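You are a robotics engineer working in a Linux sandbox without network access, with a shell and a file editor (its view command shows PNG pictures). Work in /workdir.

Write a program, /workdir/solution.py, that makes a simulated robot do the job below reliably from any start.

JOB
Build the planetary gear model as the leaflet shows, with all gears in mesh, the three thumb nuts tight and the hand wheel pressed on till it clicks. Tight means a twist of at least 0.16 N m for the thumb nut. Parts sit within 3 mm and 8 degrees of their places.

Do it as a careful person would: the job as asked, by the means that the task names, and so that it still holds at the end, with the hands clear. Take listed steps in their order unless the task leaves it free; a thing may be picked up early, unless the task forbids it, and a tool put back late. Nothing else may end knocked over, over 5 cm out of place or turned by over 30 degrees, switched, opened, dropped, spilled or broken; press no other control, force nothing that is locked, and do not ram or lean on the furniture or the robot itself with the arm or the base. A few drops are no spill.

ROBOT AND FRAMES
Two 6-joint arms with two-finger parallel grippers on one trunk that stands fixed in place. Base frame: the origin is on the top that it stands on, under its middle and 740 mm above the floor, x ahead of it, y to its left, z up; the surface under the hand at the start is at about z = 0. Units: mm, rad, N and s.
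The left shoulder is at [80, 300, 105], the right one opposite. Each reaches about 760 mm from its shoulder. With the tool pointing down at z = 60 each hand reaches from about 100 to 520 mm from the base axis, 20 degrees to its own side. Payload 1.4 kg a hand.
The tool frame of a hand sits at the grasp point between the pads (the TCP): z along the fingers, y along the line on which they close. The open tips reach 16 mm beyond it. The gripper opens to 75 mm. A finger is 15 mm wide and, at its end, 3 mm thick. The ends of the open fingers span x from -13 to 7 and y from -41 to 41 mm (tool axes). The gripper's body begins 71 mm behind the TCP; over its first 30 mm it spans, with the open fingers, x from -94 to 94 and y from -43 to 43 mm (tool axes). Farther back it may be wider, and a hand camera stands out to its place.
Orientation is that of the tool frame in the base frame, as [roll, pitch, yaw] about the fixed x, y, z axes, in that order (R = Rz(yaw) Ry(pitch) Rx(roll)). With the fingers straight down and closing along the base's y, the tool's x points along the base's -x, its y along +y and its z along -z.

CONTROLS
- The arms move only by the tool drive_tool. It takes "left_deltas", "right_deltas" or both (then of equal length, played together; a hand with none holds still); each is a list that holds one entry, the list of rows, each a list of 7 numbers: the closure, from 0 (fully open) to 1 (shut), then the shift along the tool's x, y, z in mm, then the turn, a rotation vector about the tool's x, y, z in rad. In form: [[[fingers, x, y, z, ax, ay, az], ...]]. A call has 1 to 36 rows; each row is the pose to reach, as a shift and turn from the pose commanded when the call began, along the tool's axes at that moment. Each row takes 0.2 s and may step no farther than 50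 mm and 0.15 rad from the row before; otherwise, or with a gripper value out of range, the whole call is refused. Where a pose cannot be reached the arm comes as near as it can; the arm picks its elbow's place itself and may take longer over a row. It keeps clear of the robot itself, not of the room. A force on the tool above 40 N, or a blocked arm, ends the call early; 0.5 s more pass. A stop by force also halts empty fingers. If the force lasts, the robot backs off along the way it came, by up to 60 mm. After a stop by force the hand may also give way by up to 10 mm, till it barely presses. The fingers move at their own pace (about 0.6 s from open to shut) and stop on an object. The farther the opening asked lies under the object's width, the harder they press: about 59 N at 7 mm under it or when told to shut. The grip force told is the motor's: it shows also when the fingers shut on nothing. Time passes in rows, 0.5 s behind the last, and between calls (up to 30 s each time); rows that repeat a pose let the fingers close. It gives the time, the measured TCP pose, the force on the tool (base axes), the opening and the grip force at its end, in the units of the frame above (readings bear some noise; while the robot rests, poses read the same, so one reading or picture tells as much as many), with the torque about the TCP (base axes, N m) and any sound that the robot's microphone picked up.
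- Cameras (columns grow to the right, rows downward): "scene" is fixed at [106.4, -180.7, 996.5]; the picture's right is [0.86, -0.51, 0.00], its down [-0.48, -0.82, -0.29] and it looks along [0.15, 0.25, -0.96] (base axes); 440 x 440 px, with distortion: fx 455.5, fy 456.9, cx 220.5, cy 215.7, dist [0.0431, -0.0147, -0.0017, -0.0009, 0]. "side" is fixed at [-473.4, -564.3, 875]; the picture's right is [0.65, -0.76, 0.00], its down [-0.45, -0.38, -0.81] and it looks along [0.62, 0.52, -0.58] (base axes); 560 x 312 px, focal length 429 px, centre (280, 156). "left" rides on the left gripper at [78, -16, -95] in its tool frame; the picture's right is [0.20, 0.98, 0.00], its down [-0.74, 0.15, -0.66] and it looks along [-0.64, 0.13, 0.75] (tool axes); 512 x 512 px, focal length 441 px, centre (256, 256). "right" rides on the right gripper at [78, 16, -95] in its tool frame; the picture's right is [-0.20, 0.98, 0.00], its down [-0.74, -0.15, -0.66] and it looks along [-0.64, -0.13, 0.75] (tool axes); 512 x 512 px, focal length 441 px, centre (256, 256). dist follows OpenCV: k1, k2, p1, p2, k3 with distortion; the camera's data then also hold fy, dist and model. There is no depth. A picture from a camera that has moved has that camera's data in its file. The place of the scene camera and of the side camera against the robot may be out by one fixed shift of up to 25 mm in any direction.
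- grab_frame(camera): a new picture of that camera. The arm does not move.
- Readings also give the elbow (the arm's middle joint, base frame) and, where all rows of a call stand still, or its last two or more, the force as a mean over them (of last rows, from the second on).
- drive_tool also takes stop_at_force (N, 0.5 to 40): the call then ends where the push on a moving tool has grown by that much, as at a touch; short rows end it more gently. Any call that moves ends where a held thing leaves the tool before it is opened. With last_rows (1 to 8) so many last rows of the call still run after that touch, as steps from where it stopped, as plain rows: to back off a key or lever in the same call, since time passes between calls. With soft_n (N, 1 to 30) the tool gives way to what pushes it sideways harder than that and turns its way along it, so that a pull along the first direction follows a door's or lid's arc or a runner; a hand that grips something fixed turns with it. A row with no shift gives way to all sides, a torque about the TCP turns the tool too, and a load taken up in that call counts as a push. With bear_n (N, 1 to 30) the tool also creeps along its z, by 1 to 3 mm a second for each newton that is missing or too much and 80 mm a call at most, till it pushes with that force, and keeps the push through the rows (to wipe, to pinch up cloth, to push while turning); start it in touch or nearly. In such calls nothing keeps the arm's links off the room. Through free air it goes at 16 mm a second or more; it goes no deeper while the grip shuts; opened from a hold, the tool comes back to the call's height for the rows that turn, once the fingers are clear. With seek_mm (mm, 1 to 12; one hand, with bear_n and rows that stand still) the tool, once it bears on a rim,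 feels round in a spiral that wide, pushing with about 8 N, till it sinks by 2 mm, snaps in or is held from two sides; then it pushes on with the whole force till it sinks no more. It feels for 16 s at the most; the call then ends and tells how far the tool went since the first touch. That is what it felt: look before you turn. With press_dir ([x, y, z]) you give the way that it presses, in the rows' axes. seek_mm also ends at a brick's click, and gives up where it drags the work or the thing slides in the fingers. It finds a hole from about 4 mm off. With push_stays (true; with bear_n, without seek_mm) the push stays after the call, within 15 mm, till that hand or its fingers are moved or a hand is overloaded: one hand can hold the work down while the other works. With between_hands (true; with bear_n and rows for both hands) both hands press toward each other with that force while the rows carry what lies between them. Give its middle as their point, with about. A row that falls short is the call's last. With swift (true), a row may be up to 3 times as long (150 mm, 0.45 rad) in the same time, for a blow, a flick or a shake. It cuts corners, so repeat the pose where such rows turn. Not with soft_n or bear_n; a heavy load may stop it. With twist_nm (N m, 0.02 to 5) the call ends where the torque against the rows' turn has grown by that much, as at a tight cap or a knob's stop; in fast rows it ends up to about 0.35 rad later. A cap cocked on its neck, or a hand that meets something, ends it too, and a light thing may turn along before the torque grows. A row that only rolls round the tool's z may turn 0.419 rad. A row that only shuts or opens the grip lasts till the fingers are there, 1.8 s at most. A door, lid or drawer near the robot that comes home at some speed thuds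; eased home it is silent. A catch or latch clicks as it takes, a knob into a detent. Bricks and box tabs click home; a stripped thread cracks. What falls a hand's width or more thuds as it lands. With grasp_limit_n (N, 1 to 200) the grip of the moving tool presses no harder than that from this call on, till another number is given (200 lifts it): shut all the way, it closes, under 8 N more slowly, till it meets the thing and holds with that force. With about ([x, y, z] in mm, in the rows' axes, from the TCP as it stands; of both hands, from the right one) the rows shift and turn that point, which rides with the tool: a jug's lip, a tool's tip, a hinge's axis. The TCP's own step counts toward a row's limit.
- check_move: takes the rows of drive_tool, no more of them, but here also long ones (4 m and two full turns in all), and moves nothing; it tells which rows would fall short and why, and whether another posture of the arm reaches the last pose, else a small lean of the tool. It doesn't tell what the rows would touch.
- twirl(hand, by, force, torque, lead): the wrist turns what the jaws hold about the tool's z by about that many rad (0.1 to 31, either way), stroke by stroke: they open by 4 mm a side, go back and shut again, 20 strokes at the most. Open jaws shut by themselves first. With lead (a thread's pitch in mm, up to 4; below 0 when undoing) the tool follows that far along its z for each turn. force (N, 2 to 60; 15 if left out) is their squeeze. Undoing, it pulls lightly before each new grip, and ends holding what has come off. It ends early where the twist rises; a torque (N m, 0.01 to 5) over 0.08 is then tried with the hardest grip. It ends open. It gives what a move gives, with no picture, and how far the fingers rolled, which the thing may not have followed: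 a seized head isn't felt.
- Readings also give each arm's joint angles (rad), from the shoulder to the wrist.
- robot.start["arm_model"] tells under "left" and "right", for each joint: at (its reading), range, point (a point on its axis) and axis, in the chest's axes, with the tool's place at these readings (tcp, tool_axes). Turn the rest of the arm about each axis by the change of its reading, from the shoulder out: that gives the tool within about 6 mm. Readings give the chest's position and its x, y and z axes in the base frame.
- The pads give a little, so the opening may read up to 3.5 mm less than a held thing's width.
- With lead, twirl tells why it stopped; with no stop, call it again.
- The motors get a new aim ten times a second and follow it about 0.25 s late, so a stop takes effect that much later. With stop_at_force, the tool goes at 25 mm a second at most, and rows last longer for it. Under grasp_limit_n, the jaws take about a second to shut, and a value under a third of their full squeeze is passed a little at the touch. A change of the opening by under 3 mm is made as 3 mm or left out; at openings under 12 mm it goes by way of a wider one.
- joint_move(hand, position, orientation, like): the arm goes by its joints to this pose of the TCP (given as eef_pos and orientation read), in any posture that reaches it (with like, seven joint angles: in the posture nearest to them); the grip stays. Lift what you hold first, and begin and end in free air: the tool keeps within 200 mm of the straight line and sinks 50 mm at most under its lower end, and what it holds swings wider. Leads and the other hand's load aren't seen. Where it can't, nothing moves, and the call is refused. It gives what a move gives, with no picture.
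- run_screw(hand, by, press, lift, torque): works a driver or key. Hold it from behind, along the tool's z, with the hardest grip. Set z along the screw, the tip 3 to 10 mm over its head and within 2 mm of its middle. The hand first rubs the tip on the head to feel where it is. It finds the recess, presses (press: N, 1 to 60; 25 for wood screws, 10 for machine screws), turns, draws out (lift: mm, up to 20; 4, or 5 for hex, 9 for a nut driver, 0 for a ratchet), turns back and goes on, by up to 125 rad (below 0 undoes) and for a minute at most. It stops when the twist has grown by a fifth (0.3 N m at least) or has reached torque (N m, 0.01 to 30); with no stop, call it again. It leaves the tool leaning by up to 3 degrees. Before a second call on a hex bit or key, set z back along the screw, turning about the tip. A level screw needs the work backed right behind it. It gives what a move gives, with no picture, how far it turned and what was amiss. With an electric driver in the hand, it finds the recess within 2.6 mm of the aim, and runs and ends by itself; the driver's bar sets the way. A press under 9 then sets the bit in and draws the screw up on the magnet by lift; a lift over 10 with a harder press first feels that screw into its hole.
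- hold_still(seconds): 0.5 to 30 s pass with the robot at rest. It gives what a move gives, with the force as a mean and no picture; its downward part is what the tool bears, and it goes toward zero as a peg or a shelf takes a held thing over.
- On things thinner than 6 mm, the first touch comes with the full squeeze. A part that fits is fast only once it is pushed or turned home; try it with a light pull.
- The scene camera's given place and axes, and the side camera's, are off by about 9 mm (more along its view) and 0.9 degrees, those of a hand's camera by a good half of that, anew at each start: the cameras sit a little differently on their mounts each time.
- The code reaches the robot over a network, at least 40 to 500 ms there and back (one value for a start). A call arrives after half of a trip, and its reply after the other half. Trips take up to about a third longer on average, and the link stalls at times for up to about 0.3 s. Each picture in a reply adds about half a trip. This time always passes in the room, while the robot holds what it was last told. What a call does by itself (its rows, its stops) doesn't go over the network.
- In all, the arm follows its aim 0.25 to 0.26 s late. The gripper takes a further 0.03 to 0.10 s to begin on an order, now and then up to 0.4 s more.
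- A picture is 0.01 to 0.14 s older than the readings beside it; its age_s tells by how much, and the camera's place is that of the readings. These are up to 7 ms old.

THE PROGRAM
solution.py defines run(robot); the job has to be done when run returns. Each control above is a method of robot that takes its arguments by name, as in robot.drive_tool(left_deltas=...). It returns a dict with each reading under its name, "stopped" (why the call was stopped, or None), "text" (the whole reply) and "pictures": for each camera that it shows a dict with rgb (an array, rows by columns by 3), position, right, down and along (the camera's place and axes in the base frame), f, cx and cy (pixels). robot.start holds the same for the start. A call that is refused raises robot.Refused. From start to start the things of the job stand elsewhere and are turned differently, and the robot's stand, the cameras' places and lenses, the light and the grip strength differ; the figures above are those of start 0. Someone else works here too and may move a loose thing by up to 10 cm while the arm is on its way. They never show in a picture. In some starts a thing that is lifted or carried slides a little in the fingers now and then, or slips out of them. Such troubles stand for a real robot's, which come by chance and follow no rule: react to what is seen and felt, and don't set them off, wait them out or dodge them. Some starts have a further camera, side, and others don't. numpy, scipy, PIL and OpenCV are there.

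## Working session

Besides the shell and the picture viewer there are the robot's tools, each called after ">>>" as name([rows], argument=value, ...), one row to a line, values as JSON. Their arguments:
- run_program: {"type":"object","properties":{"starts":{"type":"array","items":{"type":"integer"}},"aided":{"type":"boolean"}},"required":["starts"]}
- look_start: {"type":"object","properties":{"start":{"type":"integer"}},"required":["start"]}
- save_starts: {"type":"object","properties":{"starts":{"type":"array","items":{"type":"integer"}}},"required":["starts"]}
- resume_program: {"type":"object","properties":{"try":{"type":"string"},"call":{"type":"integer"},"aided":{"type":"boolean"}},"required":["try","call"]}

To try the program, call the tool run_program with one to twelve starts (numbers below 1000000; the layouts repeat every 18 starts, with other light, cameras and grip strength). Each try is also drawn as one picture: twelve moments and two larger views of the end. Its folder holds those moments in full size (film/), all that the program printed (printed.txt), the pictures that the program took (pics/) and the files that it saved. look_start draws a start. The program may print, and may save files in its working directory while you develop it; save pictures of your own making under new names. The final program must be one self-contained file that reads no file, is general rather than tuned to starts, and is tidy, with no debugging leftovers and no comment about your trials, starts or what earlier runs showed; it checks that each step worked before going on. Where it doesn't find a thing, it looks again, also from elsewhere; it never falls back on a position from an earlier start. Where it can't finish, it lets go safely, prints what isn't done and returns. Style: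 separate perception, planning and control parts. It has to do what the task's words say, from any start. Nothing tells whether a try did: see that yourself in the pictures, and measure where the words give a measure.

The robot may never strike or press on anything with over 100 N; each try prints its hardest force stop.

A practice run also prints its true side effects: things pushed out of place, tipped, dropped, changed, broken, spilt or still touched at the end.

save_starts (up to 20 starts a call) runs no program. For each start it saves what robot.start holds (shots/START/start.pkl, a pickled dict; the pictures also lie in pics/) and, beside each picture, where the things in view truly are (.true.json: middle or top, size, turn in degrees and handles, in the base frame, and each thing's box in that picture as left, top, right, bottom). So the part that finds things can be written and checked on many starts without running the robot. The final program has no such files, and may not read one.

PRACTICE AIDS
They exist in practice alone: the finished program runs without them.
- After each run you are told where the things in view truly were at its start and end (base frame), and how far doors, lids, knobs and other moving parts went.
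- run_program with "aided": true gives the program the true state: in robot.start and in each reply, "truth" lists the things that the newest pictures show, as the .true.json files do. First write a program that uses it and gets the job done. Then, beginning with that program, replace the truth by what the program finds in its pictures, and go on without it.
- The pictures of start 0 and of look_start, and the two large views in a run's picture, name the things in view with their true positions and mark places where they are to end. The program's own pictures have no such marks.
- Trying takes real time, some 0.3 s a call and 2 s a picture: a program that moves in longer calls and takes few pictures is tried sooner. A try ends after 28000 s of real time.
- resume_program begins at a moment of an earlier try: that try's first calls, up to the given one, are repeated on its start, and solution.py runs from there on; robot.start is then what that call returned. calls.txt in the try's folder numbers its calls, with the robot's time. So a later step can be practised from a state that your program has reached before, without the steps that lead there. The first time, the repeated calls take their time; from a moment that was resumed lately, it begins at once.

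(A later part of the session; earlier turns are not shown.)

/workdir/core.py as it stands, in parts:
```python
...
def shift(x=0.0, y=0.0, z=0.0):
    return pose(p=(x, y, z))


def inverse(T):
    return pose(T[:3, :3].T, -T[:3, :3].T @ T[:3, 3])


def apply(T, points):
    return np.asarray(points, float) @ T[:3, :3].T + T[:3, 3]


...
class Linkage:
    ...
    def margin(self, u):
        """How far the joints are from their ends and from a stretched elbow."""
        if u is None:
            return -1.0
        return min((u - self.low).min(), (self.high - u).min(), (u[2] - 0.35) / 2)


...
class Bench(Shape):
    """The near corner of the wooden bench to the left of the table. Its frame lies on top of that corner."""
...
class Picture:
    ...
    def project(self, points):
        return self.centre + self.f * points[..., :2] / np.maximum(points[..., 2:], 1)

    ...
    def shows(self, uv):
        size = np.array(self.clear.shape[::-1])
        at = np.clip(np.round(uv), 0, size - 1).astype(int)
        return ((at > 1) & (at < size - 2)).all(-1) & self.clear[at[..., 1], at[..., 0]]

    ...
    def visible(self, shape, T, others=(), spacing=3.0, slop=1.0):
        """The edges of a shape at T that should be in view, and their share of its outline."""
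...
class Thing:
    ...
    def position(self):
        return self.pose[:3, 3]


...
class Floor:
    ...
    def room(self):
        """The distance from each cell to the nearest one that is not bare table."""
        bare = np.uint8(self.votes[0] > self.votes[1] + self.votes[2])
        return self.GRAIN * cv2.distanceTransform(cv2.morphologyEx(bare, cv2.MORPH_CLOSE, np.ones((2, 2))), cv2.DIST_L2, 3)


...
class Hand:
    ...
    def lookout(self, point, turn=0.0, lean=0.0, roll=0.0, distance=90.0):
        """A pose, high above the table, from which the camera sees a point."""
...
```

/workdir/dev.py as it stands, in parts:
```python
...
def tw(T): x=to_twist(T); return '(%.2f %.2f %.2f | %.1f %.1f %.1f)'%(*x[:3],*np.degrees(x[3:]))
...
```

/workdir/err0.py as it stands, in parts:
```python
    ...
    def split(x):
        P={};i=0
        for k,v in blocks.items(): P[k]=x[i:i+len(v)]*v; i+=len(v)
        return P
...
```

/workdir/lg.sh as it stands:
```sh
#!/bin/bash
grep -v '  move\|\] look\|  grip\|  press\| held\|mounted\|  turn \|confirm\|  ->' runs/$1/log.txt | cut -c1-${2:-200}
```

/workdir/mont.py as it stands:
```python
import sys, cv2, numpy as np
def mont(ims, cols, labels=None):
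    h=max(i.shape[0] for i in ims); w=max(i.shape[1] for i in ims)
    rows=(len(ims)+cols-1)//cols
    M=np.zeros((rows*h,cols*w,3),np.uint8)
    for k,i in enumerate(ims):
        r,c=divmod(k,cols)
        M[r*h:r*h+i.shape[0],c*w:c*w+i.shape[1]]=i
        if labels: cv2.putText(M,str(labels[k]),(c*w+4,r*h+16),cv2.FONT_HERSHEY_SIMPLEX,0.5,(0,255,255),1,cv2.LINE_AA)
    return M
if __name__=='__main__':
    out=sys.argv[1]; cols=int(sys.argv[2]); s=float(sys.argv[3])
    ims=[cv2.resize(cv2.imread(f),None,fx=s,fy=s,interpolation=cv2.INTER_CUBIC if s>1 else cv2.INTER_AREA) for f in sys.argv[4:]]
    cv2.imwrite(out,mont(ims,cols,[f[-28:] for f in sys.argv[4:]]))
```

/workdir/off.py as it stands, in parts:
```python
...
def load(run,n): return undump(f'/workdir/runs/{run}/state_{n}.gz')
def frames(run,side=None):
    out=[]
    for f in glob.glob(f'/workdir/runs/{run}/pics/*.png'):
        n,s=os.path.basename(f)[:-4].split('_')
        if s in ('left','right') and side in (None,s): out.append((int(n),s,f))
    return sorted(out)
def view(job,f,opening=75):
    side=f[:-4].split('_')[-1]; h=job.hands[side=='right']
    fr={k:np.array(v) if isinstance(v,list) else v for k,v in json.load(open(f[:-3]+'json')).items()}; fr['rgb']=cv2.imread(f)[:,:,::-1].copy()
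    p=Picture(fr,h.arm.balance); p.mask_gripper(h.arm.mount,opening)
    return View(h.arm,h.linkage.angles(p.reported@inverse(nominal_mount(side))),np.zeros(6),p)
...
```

View /workdir/view/a.png

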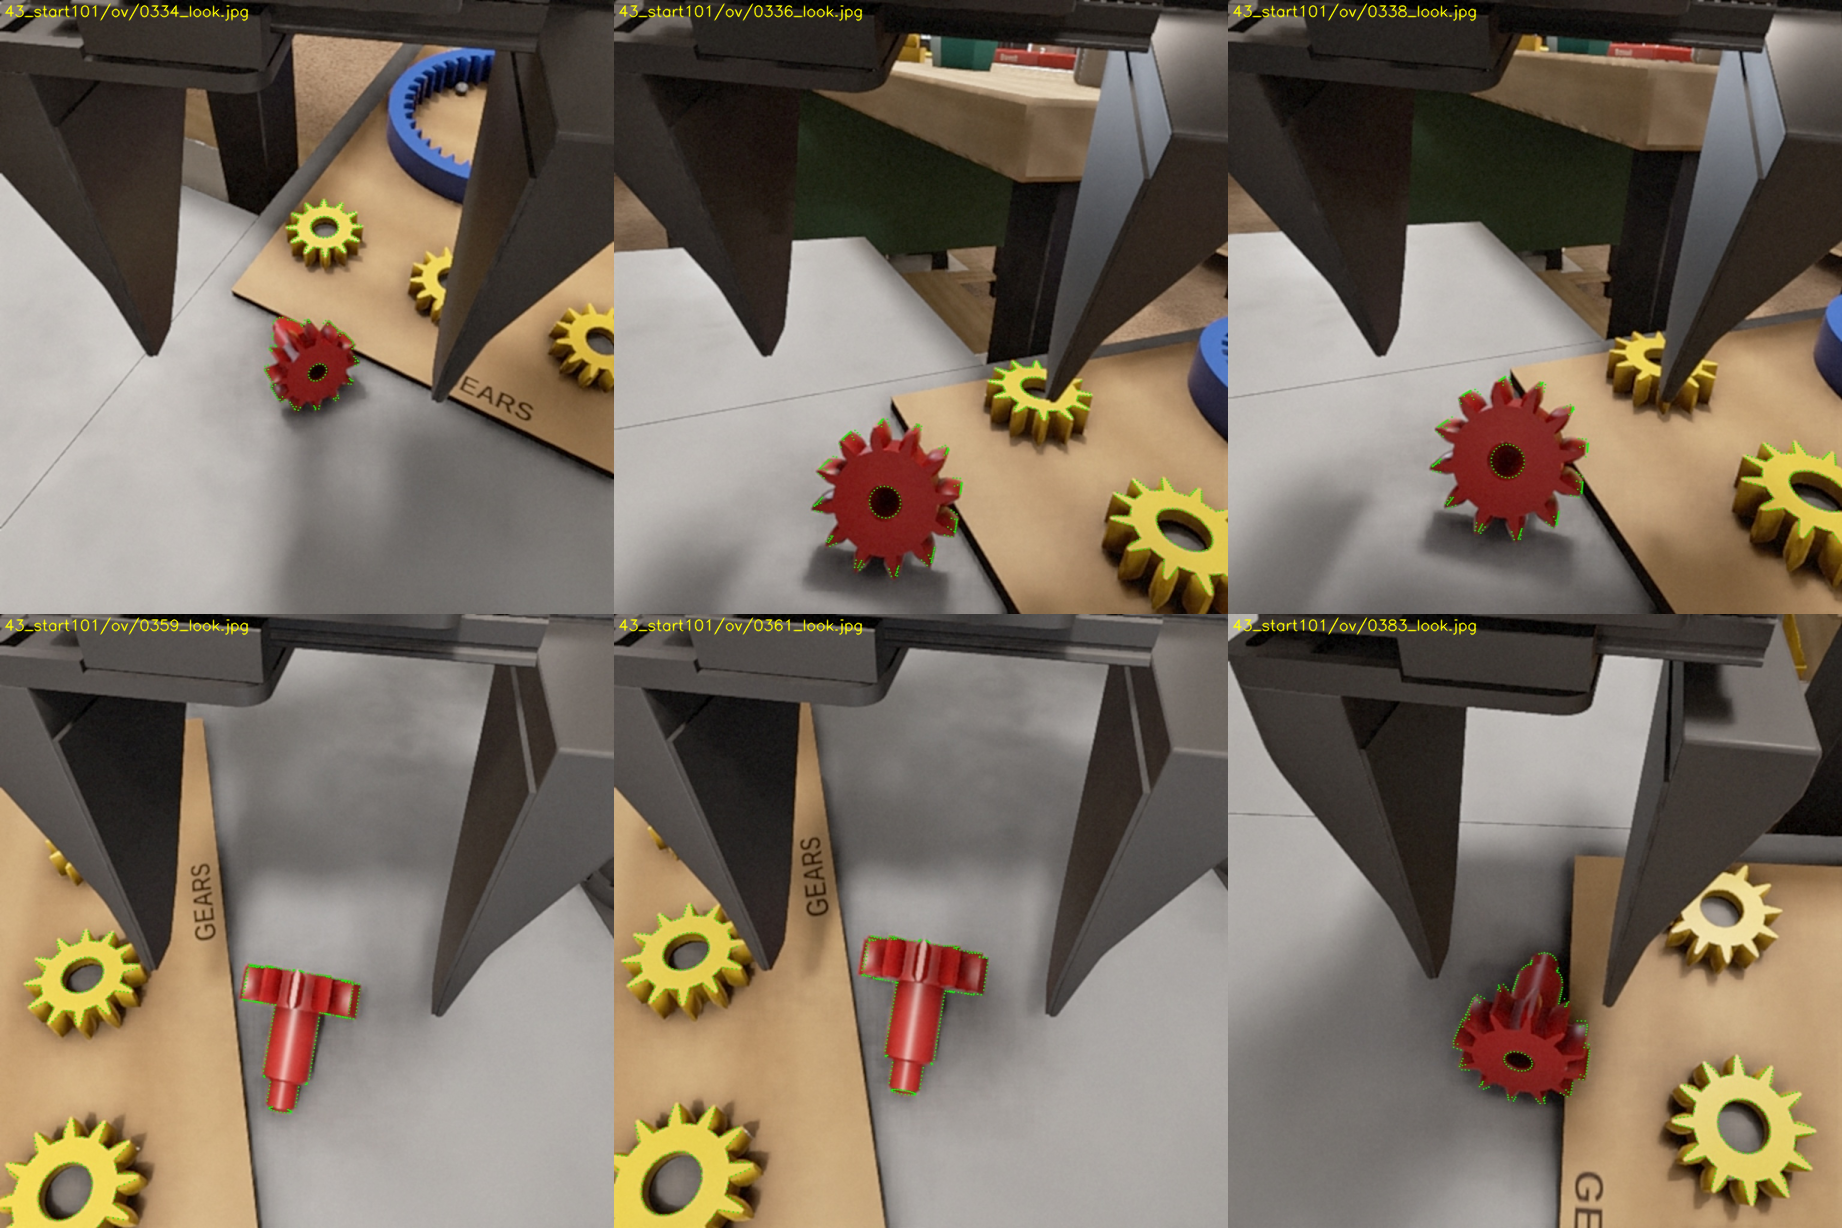

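```bash
cd /workdir && grep -n -B12 "cannot rise" runs/043_start101/log.txt | grep -v "look" | cut -c1-200 | head -40; cat > o20.py <<'EOF'
from off import *
import sys
res={}
runs=['043_start102','043_start105','043_start104','043_start101','043_start100','039_start79','039_start72','043_start92','043_start106']
for run in runs:
    n=min(int(f.split('_')[-1][:-3]) for f in glob.glob(f'runs/{run}/state_*'))
    job=load(run,n); sc=job.scene; B=shift(*(sc.base.position[:2]+(2,411)),117); h=job.hands[0]; h.opening=75; h.room.bench=B; h.room.doubt=22
    pic=view(job,frames(run,'left')[3][2]).picture
    for turn,lean,dist,z,dx in itertools.product((-.5,0,.5),(0,.3,.5),(90,140,200),(60,100),(0,)):
        T=h.lookout(B[:3,3]*(1,1,0)+(dx,dx,z),turn,lean,0,dist)
        s=0 if T is None else pic.visible(Bench(),inverse(T@h.arm.mount)@B)[1]
        c=0 if T is None else pic.shows(pic.project(apply(inverse(T@h.arm.mount)@B,[(0,0,0),(30,0,0),(0,30,0),(0,0,-32)]))).sum()
        res.setdefault((turn,lean,dist,z,dx),[]).append((s,c))
for k,v in sorted(res.items(),key=lambda kv:-sorted(s for s,c in kv[1])[1])[:14]: print(k,' '.join('%.2f/%d'%x for x in v))
EOF
python3 o20.py
```

```text
292-[402]   move [-0.4 -0.2  0.5] F [ 0.2 -0.3  1. ]
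294-[404]   grip 25.8  F[-0.6  1.5 -1.1] T[-0.01 -0.01  0.02] w25.6
295-[405]   move [-0.3  1.3  0.7] F [0.6 0.4 0.7]
296-[406]   move [ 0.1 -0.3 -0.4] F [-0.5  0.5  0.9]
297-[407]   move [ 0.2  0.4 -0.8] F [-0.5 -1.   0.4]
298-[408]   grip 0.0  F[ 0.  -0.9  2.5] T[-0.04 -0.02  0.01] w20.0
299-[409]   grip 26.0  F[0.3 0.  1.1] T[ 0.03  0.02 -0.04] w25.9
300-[409] TROUBLE ('the fingers have not closed on the sun gear', array([225.1 , 345.44,  26.36])) <- build advance bring take close_on
301-sun gear: the fingers have not closed on the sun gear
302-[409] ##### recover sun gear [225.1  345.44  26.36] t=690 cpu=111 real=986 mem=283
303:[411] TROUBLE ('the left hand cannot rise from a pose',) <- build recover spread aloft
304:sun gear: the left hand cannot rise from a pose
(-0.5, 0.5, 200, 100, 0) 0.90/4 0.83/4 1.00/4 1.00/4 1.00/4 0.90/4 1.00/4 1.00/4 1.00/4
(-0.5, 0.5, 200, 60, 0) 0.88/4 0.80/4 1.00/4 0.99/4 0.98/4 0.99/4 0.97/4 1.00/4 1.00/4
(-0.5, 0.3, 200, 60, 0) 0.88/4 0.81/4 1.00/4 1.00/4 1.00/4 0.98/4 0.97/4 1.00/4 1.00/4
(0, 0.5, 200, 100, 0) 1.00/4 1.00/4 1.00/4 0.88/4 1.00/4 0.98/4 0.89/4 0.84/4 1.00/4
(0, 0.3, 200, 100, 0) 1.00/4 1.00/4 1.00/4 0.88/4 1.00/4 0.98/4 0.85/4 0.84/4 1.00/4
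(0.5, 0.5, 200, 100, 0) 0.83/4 0.87/4 1.00/4 0.99/4 0.89/4 0.78/4 0.85/4 0.99/4 1.00/4
(-0.5, 0.5, 140, 100, 0) 0.82/4 0.76/4 1.00/4 1.00/4 0.99/4 0.97/4 0.97/4 1.00/4 1.00/4
(-0.5, 0, 90, 100, 0) 0.83/4 0.64/4 0.99/4 0.92/4 0.92/4 0.81/4 0.85/4 0.95/4 1.00/4
(-0.5, 0.3, 140, 100, 0) 0.80/4 0.75/4 1.00/4 1.00/4 1.00/4 0.95/4 0.96/4 1.00/4 1.00/4
(0.5, 0.3, 200, 60, 0) 0.80/4 0.80/4 0.89/4 0.94/4 0.83/4 0.79/4 0.79/4 0.93/4 0.90/4
(0.5, 0.5, 200, 60, 0) 0.79/4 0.80/4 0.91/4 0.95/4 0.84/4 0.78/4 0.79/4 0.94/4 0.88/4
(-0.5, 0.5, 140, 60, 0) 0.78/4 0.73/4 0.96/4 0.92/4 0.91/4 0.92/4 0.88/4 0.94/4 0.97/4
(0.5, 0.5, 140, 100, 0) 0.75/4 0.77/4 0.82/4 0.91/4 0.80/4 0.76/4 0.75/4 0.90/4 0.79/4
(0, 0.5, 140, 100, 0) 0.91/4 0.93/4 0.98/4 0.72/4 0.92/4 0.88/4 0.75/4 0.75/4 0.99/4
```

```bash
cd /workdir && python3 - <<'EOF'
from off import *
job=load('043_start101',411); h=job.hands[0]; print(h.u.round(2),tw(h.tool),h.linkage.margin(h.u))
EOF
for r in 92 100 106; do ./lg.sh 043_start$r 170 | grep -B3 -A3 "TROUBLE" | head -50; done
```

```text
[ 0.35 -1.79  2.15 -0.26 -0.2  -2.05] (227.22 369.55 25.61 | 125.4 112.8 -18.0) 0.012437655817637783
[295] ===== bearing on post 3 placed z 7.71 t=439 cpu=85 real=779 mem=270
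[295] ===== sun gear  t=439 cpu=85 real=779 mem=270
[295] take left sun gea(165,220,-0.0 t0|0.50/4) cost 2.1  tilt 0.00
[298] TROUBLE ('the sun gear is not where it was seen', array([164.62, 219.97,  -0.03])) <- build advance bring take
sun gear: the sun gear is not where it was seen
[298] ##### recover sun gear [164.62 219.97  -0.03] t=445 cpu=86 real=784 mem=270
[301] search (array([164.62, 219.97,  -0.03]),) ['sun gear']
[185] ===== spacer on post 2 placed z -0.30 t=326 cpu=67 real=562 mem=261
[185] ===== spacer on post 3  t=326 cpu=67 real=562 mem=261
[185] take right spacer(289,-287,0.3 t0|1.28/5) cost 2.9  tilt 0.40
[188] TROUBLE ('the spacer is not where it was seen', array([ 288.56, -287.32,    0.25])) <- build advance bring take
spacer on post 3: the spacer is not where it was seen
[188] ##### recover spacer on post 3 [ 288.56 -287.32    0.25] t=332 cpu=67 real=567 mem=261
[191] search (array([ 288.56, -287.32,    0.25]),) ['spacer']
--
[568] ===== sleeve on post 3 placed z 15.62 t=957 cpu=103 real=1517 mem=316
[568] ===== bridge  t=957 cpu=103 real=1517 mem=316
[568] take left bridge(419,309,20.0 t0|3.53/15) cost 1.8  tilt 0.00
[572] TROUBLE ('the bridge is not where it was seen', array([419.44, 308.66,  20.  ])) <- build advance bring take
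bridge: the bridge is not where it was seen
[572] ##### recover bridge [419.44 308.66  20.  ] t=966 cpu=103 real=1524 mem=316
[575] search (array([419.44, 308.66,  20.  ]),) ['bridge']
[359]  ONPIN bearing z 8.09 (seat 8) 0.67 seen 0.84
[359] ===== bearing on post 3 placed z 8.09 t=630 cpu=101 real=927 mem=240
[359] ===== sun gear  t=630 cpu=101 real=927 mem=240
[359] TROUBLE ('no sun gear is to be seen',) <- build advance bring choose
sun gear: no sun gear is to be seen
[359] ##### recover sun gear None t=630 cpu=101 real=927 mem=240
[364]  ONPIN sun gear None 0.07 seen 0.91
```

```bash
cd /workdir && awk '/^\[29[5-9]\]|^\[30[0-9]\]|^\[31[0-2]\]/' runs/043_start92/log.txt | grep -v recovered | cut -c1-200; awk '/^\[18[5-9]\]|^\[19[0-9]\]|^\[20[0-3]\]|^\[56[89]\]|^\[57[0-9]\]|^\[58[0-5]\]/' runs/043_start100/log.txt | grep -v 'recovered\|move\|grip' | cut -c1-200;  python3 mont.py view/a.png 3 0.55 runs/043_start92/ov/0298_look.jpg runs/043_start100/ov/0188_look.jpg runs/043_start100/ov/057[02]_look.jpg runs/043_start100/ov/0577_look.jpg
```

```text
[295] look right jit (-0.45 -0.16 -0.35 | 0.0 -0.0 0.1) BASE 0.57 
[295]  ONPIN bearing z 7.71 (seat 8) 0.69 seen 0.84
[295] ===== bearing on post 3 placed z 7.71 t=439 cpu=85 real=779 mem=270
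[295] ===== sun gear  t=439 cpu=85 real=779 mem=270
[295] take left sun gea(165,220,-0.0 t0|0.50/4) cost 2.1  tilt 0.00
[298] look left jit (0.00 0.00 0.01 | -0.0 0.1 -0.0) BASE -1.00 plan:0.79 plan:0.79 ring:0.77 sun :0.03
[298] TROUBLE ('the sun gear is not where it was seen', array([164.62, 219.97,  -0.03])) <- build advance bring take
[298] ##### recover sun gear [164.62 219.97  -0.03] t=445 cpu=86 real=784 mem=270
[301]   grip 75.0  F[-0.3  0.1  0.5] T[-0.01  0.   -0.01] w74.9
[301] search (array([164.62, 219.97,  -0.03]),) ['sun gear']
[303] look left jit (0.20 0.20 -0.00 | -0.0 -0.0 -0.1) BASE 0.55 
[303] confirm sun gea(190,309,-0.1 t0|0.25/1)
[305] look left jit (-0.00 -0.15 0.07 | 0.0 0.0 0.0) BASE -1.00 plan:0.82 sun :0.39
[307] look left jit (0.05 0.12 0.17 | 0.0 -0.0 -0.1) BASE -1.00 brid:0.74 plan:0.80 plan:0.77 plan:0.80 sun :0.56
[309] look left jit (-0.45 -0.10 -0.22 | 0.0 -0.1 0.0) BASE -1.00 plan:0.80 plan:0.81 ring:0.76 sun :0.68
[309]   -> sun gea(190,308,-0.0 t0|0.38/4)
[309] ===== sun gear  t=462 cpu=90 real=803 mem=270
[309] take left sun gea(190,308,-0.0 t0|0.38/4) cost 2.3  tilt 0.00
[311] look left jit (-0.00 0.25 -0.14 | -0.0 0.0 -0.0) BASE -1.00 plan:0.82 sun :0.56
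[312]   move [0.1 0.1 0.2] F [-0.3 -0.3  0.2]
[185] look left jit (-0.00 0.14 0.22 | -0.0 0.0 -0.0) BASE 0.61 
[185]  ONPIN spacer z -0.30 (seat 0) 0.82 seen 0.70
[185] ===== spacer on post 2 placed z -0.30 t=326 cpu=67 real=562 mem=261
[185] ===== spacer on post 3  t=326 cpu=67 real=562 mem=261
[185] take right spacer(289,-287,0.3 t0|1.28/5) cost 2.9  tilt 0.40
[188] look right jit (0.00 0.00 0.00 | 0.0 0.0 0.0) BASE -1.00 spac:0.07
[188] TROUBLE ('the spacer is not where it was seen', array([ 288.56, -287.32,    0.25])) <- build advance bring take
[188] ##### recover spacer on post 3 [ 288.56 -287.32    0.25] t=332 cpu=67 real=567 mem=261
[191] search (array([ 288.56, -287.32,    0.25]),) ['spacer']
[193] look right jit (-0.00 0.28 -0.09 | -0.1 -0.0 -0.1) BASE -1.00 slee:0.63
[193] confirm spacer(355,-319,0.2 t0|0.27/1) spacer(354,-319,0.6 t0|0.28/1)
[195] look right jit (-0.17 0.39 -0.18 | -0.0 -0.0 -0.1) BASE -1.00 hand:0.89 slee:0.68
[197] look right jit (0.00 0.00 0.00 | 0.0 0.0 0.0) BASE -1.00 
[199] look right jit (0.00 0.00 0.00 | 0.0 0.0 0.0) BASE -1.00 
[201] look right jit (-0.14 0.16 -0.17 | -0.0 -0.0 0.0) BASE -1.00 hand:0.89 slee:0.69 spac:0.74
[203] look right jit (0.51 0.65 0.33 | -0.1 0.1 -0.0) BASE -1.00 spac:0.80
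[203]   -> spacer(354,-319,0.2 t0|1.93/7)
[203] ===== spacer on post 3  t=355 cpu=69 real=588 mem=261
[203] take right spacer(354,-319,0.2 t0|1.93/7) cost 2.7  tilt 0.40
[568] look right jit (0.03 -0.09 0.02 | -0.0 -0.0 0.0) BASE 0.50 
[568]  ONPIN sleeve z 15.62 (seat 15) 0.69 seen 0.55
[568]  mounted sun gear 0.74 seen 0.58 (-0.21 -0.14 -0.13 | 0.2 -0.1 -0.5) z 7.87 yaw 1.0
[568]  mounted planet gear 0.85 seen 0.45 (-0.23 -0.25 -0.15 | -0.0 -0.1 -0.1) z 7.85 yaw 11.9
[568]  mounted planet gear 0.84 seen 0.62 (0.28 -0.20 -0.28 | -0.1 0.0 -0.0) z 7.72 yaw 14.4
[568]  mounted planet gear 0.80 seen 0.60 (-0.06 0.34 -0.37 | -0.1 -0.1 0.3) z 7.63 yaw 14.3
[568] ===== sleeve on post 3 placed z 15.62 t=957 cpu=103 real=1517 mem=316
[568] ===== bridge  t=957 cpu=103 real=1517 mem=316
[568] take left bridge(419,309,20.0 t0|3.53/15) cost 1.8  tilt 0.00
[572] look left jit (0.00 0.00 0.00 | 0.0 0.0 0.0) BASE -1.00 brid:0.18
[572] TROUBLE ('the bridge is not where it was seen', array([419.44, 308.66,  20.  ])) <- build advance bring take
[572] ##### recover bridge [419.44 308.66  20.  ] t=966 cpu=103 real=1524 mem=316
[575] search (array([419.44, 308.66,  20.  ]),) ['bridge']
[577] look left jit (0.00 0.00 0.00 | 0.0 0.0 0.0) BASE -1.00 
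[577] confirm bridge(426,302,20.7 t33|0.31/1)
[579] look left jit (-0.17 0.27 0.04 | -0.0 -0.0 -0.0) BASE -1.00 brid:0.77
[581] look left jit (-0.05 -0.12 -0.15 | -0.0 -0.0 0.0) BASE -1.00 brid:0.79
[583] look left jit (-0.19 0.29 -0.00 | -0.0 -0.0 -0.0) BASE -1.00 brid:0.81
[583]   -> bridge(426,301,20.6 t33|1.49/5)
[583] ===== bridge  t=983 cpu=107 real=1542 mem=316
[583] take left bridge(426,301,20.6 t33|1.49/5) cost 7.5  tilt 0.69
[585] look left jit (-0.00 -0.02 -0.00 | 0.0 -0.0 -0.0) BASE -1.00 brid:0.70
```

View /workdir/view/a.png

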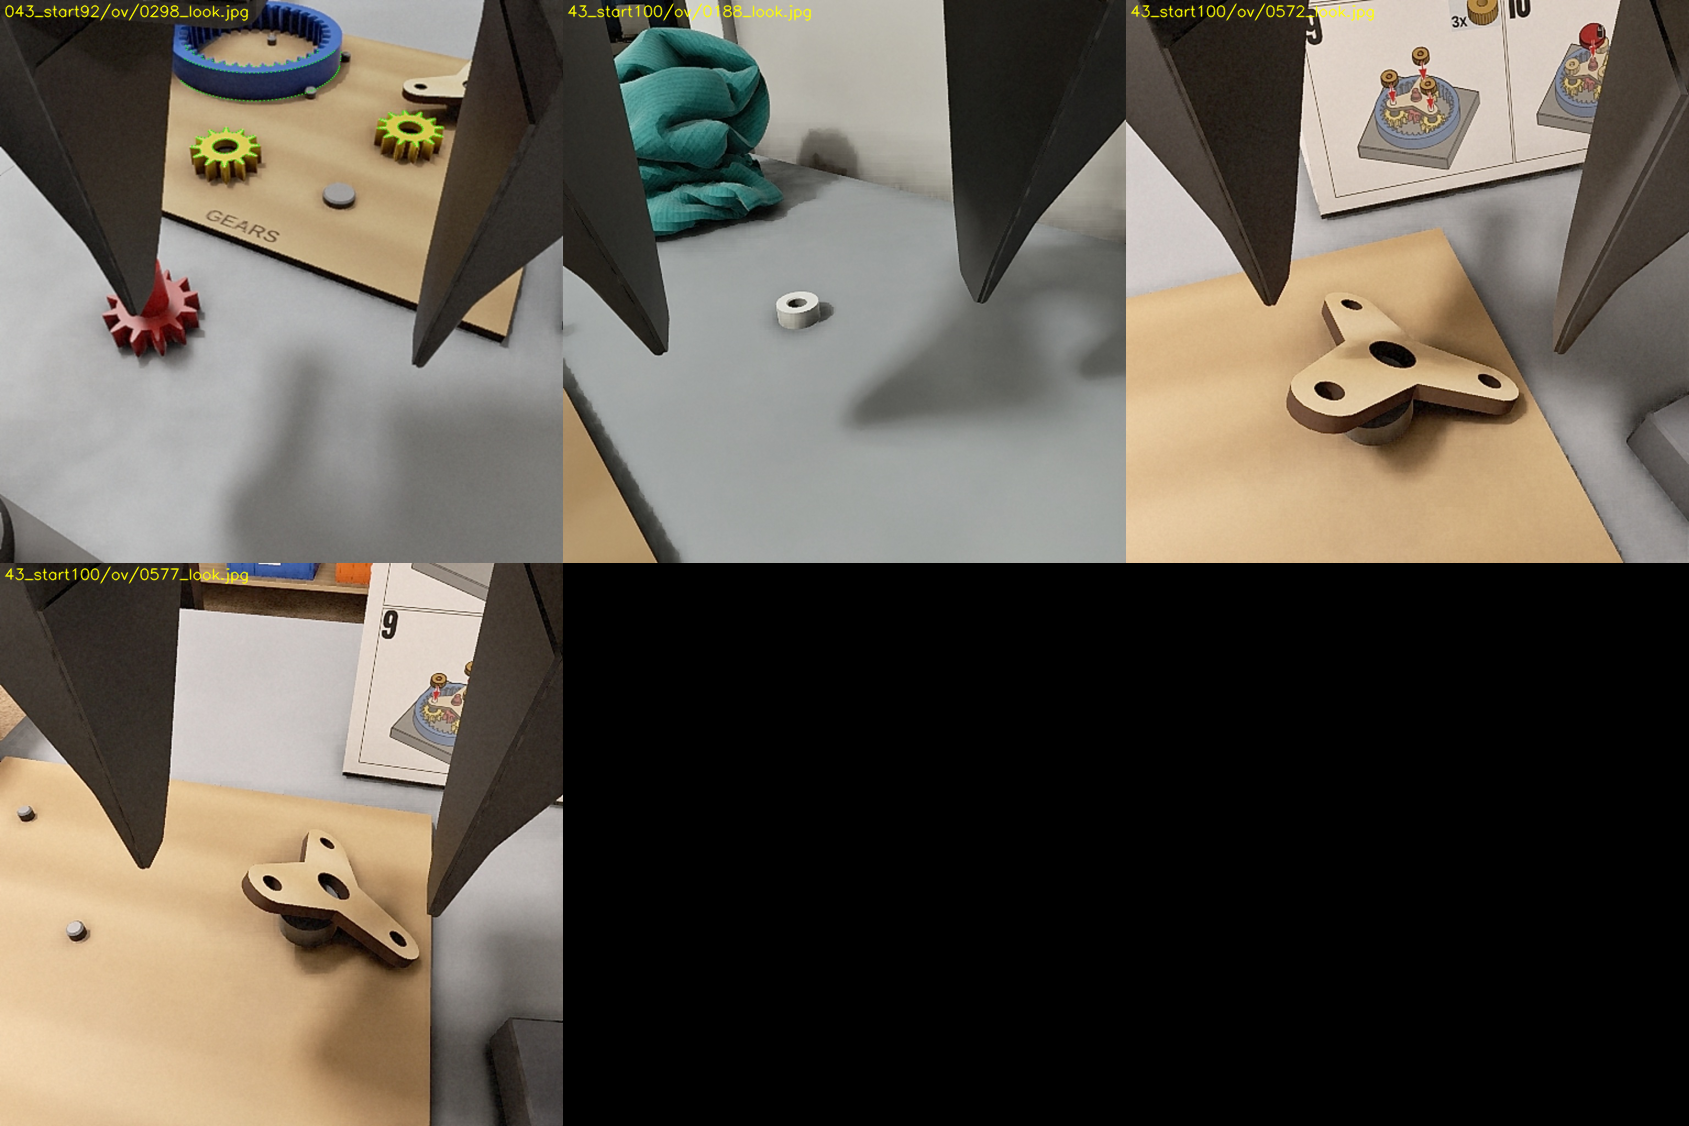

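```bash
cd /workdir && cat src/00_head.py; sed -n 1,94p src/10*.py; cat ed.py lint.py build.py; cat dev.py | head -80
```

```text
"""Builds the planetary gear model with two arms and their hand cameras.

Lengths are in mm, angles in rad, forces in N. A pose is a 4 x 4 matrix.
The frame of a part lies in the middle of its underside, z up.
"""
import contextlib
import itertools
from dataclasses import dataclass, field
from functools import cached_property

import cv2
import numpy as np
from scipy.spatial.transform import Rotation


# ======================================================================
# Geometry
# ======================================================================

PI = np.pi
UP = np.array([0.0, 0.0, 1.0])
POINTING_DOWN = np.diag([-1.0, 1.0, -1.0])
norm = np.linalg.norm


def rotation(vector):
    return cv2.Rodrigues(np.array(vector, float))[0]


def rotation_vector(R):
    return Rotation.from_matrix(R).as_rotvec()


def rx(a):
    return rotation((a, 0, 0))


def ry(a):
    return rotation((0, a, 0))


def rz(a):
    return rotation((0, 0, a))


def pose(R=None, p=(0, 0, 0)):
    T = np.eye(4)
    if R is not None:
        T[:3, :3] = R
    T[:3, 3] = p
    return T


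def shift(x=0.0, y=0.0, z=0.0):
    return pose(p=(x, y, z))


def inverse(T):
    return pose(T[:3, :3].T, -T[:3, :3].T @ T[:3, 3])


def apply(T, points):
    return np.asarray(points, float) @ T[:3, :3].T + T[:3, 3]


def from_twist(x):
    return pose(rotation(x[3:]), x[:3])


def to_twist(T):
    return np.r_[T[:3, 3], rotation_vector(T[:3, :3])]


def skew(v):
    return np.array([[0, -v[2], v[1]], [v[2], 0, -v[0]], [-v[1], v[0], 0]])


def adjoint(T):
    """Turns a small twist in the frame T into one in T's parent frame."""
    A = np.zeros((6, 6))
    A[:3, :3] = A[3:, 3:] = T[:3, :3]
    A[:3, 3:] = skew(T[:3, 3]) @ T[:3, :3]
    return A


def wrap(angle, period=2 * PI):
    return (angle + period / 2) % period - period / 2


def bearing_of(v):
    return np.arctan2(v[1], v[0])


def yaw_of(T):
    return bearing_of(T[:3, 0])


def tilt_of(T):
    return np.arccos(np.clip(T[2, 2], -1, 1))


def ray(angle):
    return np.array([np.cos(angle), np.sin(angle), 0.0])


def tool_axes(heading, lean=0.0, roll=0.0):
    """Fingers down; the camera looks toward `heading`, and the tips lean that way by `lean`."""
    return rz(heading) @ ry(-lean) @ rx(roll) @ POINTING_DOWN
def edit(p,*pairs):
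    p='/workdir/'+p
    s=open(p).read()
    for a,b in pairs:
        assert s.count(a)==1,(p,a,s.count(a))
        s=s.replace(a,b)
    open(p,'w').write(s)
def between(p,a,b,new):
    p='/workdir/'+p
    s=open(p).read(); assert s.count(a)==1,(a,s.count(a)); i=s.index(a); j=s.index(b,i) if b else len(s)
    open(p,'w').write(s[:i]+new+s[j:])
import ast,sys,builtins,symtable,numpy as np,cv2
f=sys.argv[1] if len(sys.argv)>1 else 'core.py'
src=open(f).read(); tree=ast.parse(src)
top=symtable.symtable(src,f,'exec'); G={s.get_name() for s in top.get_symbols() if s.is_assigned() or s.is_imported() or s.is_namespace()}
used=set()
def walk(t):
    for s in t.get_symbols():
        n=s.get_name()
        if s.is_referenced() and (s.is_global() or t is top):
            used.add(n)
            if n not in G and not hasattr(builtins,n): print('undefined',n,'in',t.get_name())
    for c in t.get_children(): walk(c)
walk(top)
print('unused globals',G-used-{'run'})
D=set();U=set()
for n in ast.walk(tree):
    if isinstance(n,ast.Attribute): (D if isinstance(n.ctx,ast.Store) else U).add(n.attr)
    if isinstance(n,ast.ClassDef):
        for b in n.body:
            if isinstance(b,ast.FunctionDef): D.add(b.name)
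            else:
                for x in ast.walk(b):
                    if isinstance(x,ast.Name) and isinstance(x.ctx,ast.Store): D.add(x.id)
from scipy.spatial.transform import Rotation
import itertools,contextlib
K=set().union(*map(dir,(np,np.linalg,np.ndarray,np.random,np.random.Generator,cv2,dict,list,str,set,Rotation,itertools,contextlib)))
print('unknown attrs',U-D-K); print('unused attrs',{d for d in D-U if not d.startswith('__')})
print('long lines',[i+1 for i,l in enumerate(src.split('\n')) if len(l)>140])
import glob,sys
def build(out,upto='99'):
    fs=[f for f in sorted(glob.glob('/workdir/src/*.py')) if f.split('/')[-1][:2]<=upto]
    open(out,'w').write(''.join(open(f).read() for f in fs).rstrip('\n')+'\n')
if __name__=='__main__':
    build('/workdir/core.py')
    if len(sys.argv)>1: build('/workdir/solution.py')
"""dev wrapper: logging, overlays, checkpoints"""
import sys,os,pickle,time,glob,gzip,traceback
sys.path.insert(0,'/workdir')
import core
from core import *
np.set_printoptions(precision=2,suppress=True,linewidth=220)
SH={s.name:s for s in LOOKS}
class Rec:
    def __init__(s,robot,n=0): s.robot,s.n,s.start,s.Refused,s.t=robot,n,robot.start,robot.Refused,0; s.truth=None; s.seen=set()
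    def __getattr__(s,name):
        f=getattr(s.robot,name)
        def g(**k):
            s.n+=1; r=f(**k); s.t=r.get('time',s.t); s.truth=r.get('truth') or s.truth
            if r.get('stopped') or any('out of reach' in x for x in r): log('!!',name,r.get('stopped'),[x for x in r if 'out of reach' in x])
            if name!='check_move':
                odd=[l for l in r['text'].split('\n') if l.strip() and not l.startswith(('time','left_','right_','chest','left joints','right joints','taken'))]
                new=[l for l in odd if l[:14] not in s.seen or any(w in l.lower() for w in ('sound','heard','click','thud','crack'))]
                s.seen|={l[:14] for l in odd}
                if new: log('TEXT',name,new,[x for x in r if not x.startswith(('left_','right_','chest'))])
            return r
        return g
R=None
def log(*a): print('[%d]'%(R.n if R else 0),*a,flush=True)
class P(pickle.Pickler):
    def persistent_id(s,o):
        if isinstance(o,Rec): return 'robot'
        if isinstance(o,Shape) and o.name in SH: return o.name
class U(pickle.Unpickler):
    def persistent_load(s,i): return R if i=='robot' else SH[i]
    def find_class(s,m,n): return R.Refused if n=='Refused' else super().find_class(m,n)
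def dump(o,f):
    with gzip.open(f,'wb',1) as g: P(g).dump(o)
def undump(f):
    with gzip.open(f,'rb') as g: return U(g).load()
def overlay(view,items,tag):
    pic=view.picture; s=2
    im=cv2.resize((255*(pic.rgb[:,:,::-1]/255.)**.7).astype(np.uint8),None,fx=s,fy=s,interpolation=cv2.INTER_CUBIC)
    for k,(shape,T,col) in enumerate(items):
        E=pic.visible(shape,T,[(a,b) for j,(a,b,_) in enumerate(items) if j!=k])[0]
        for p in pic.project(apply(T,E[:,:3])): cv2.circle(im,tuple((((p+.5)*s-.5)*16).astype(int)),12,col,-1,cv2.LINE_AA,4)
    os.makedirs('ov',exist_ok=True); cv2.imwrite('ov/%04d_%s.jpg'%(R.n,tag),im[::-1,::-1])
def wrapm(cls,name,before=None,after=None):
    f=getattr(cls,name)
    def g(*a,**k):
        if before: before(*a,**k)
        r=f(*a,**k)
        if after: after(r,*a,**k)
        return r
    setattr(cls,name,g)
def tw(T): x=to_twist(T); return '(%.2f %.2f %.2f | %.1f %.1f %.1f)'%(*x[:3],*np.degrees(x[3:]))
def where(t): return '%s(%.0f,%.0f,%.1f t%.0f|%.2f/%d)'%(t.shape.name[:7],*t.position,np.degrees(tilt_of(t.pose)),trust(t),len(t.scores))
def state(h): return 'F%s T%s w%.1f'%(h.force,h.torque,h.opening)
def begin(robot):
    global R
    R=Rec(robot); job=None
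    if 'arm_model' not in robot.start or robot.start['time']>0:
        f=open('/workdir/resume.txt').read().strip(); R.n=int(f.split('_')[-1].split('.')[0]); job=undump(f)
        log('resumed',f)
    return job or Job(R)
```

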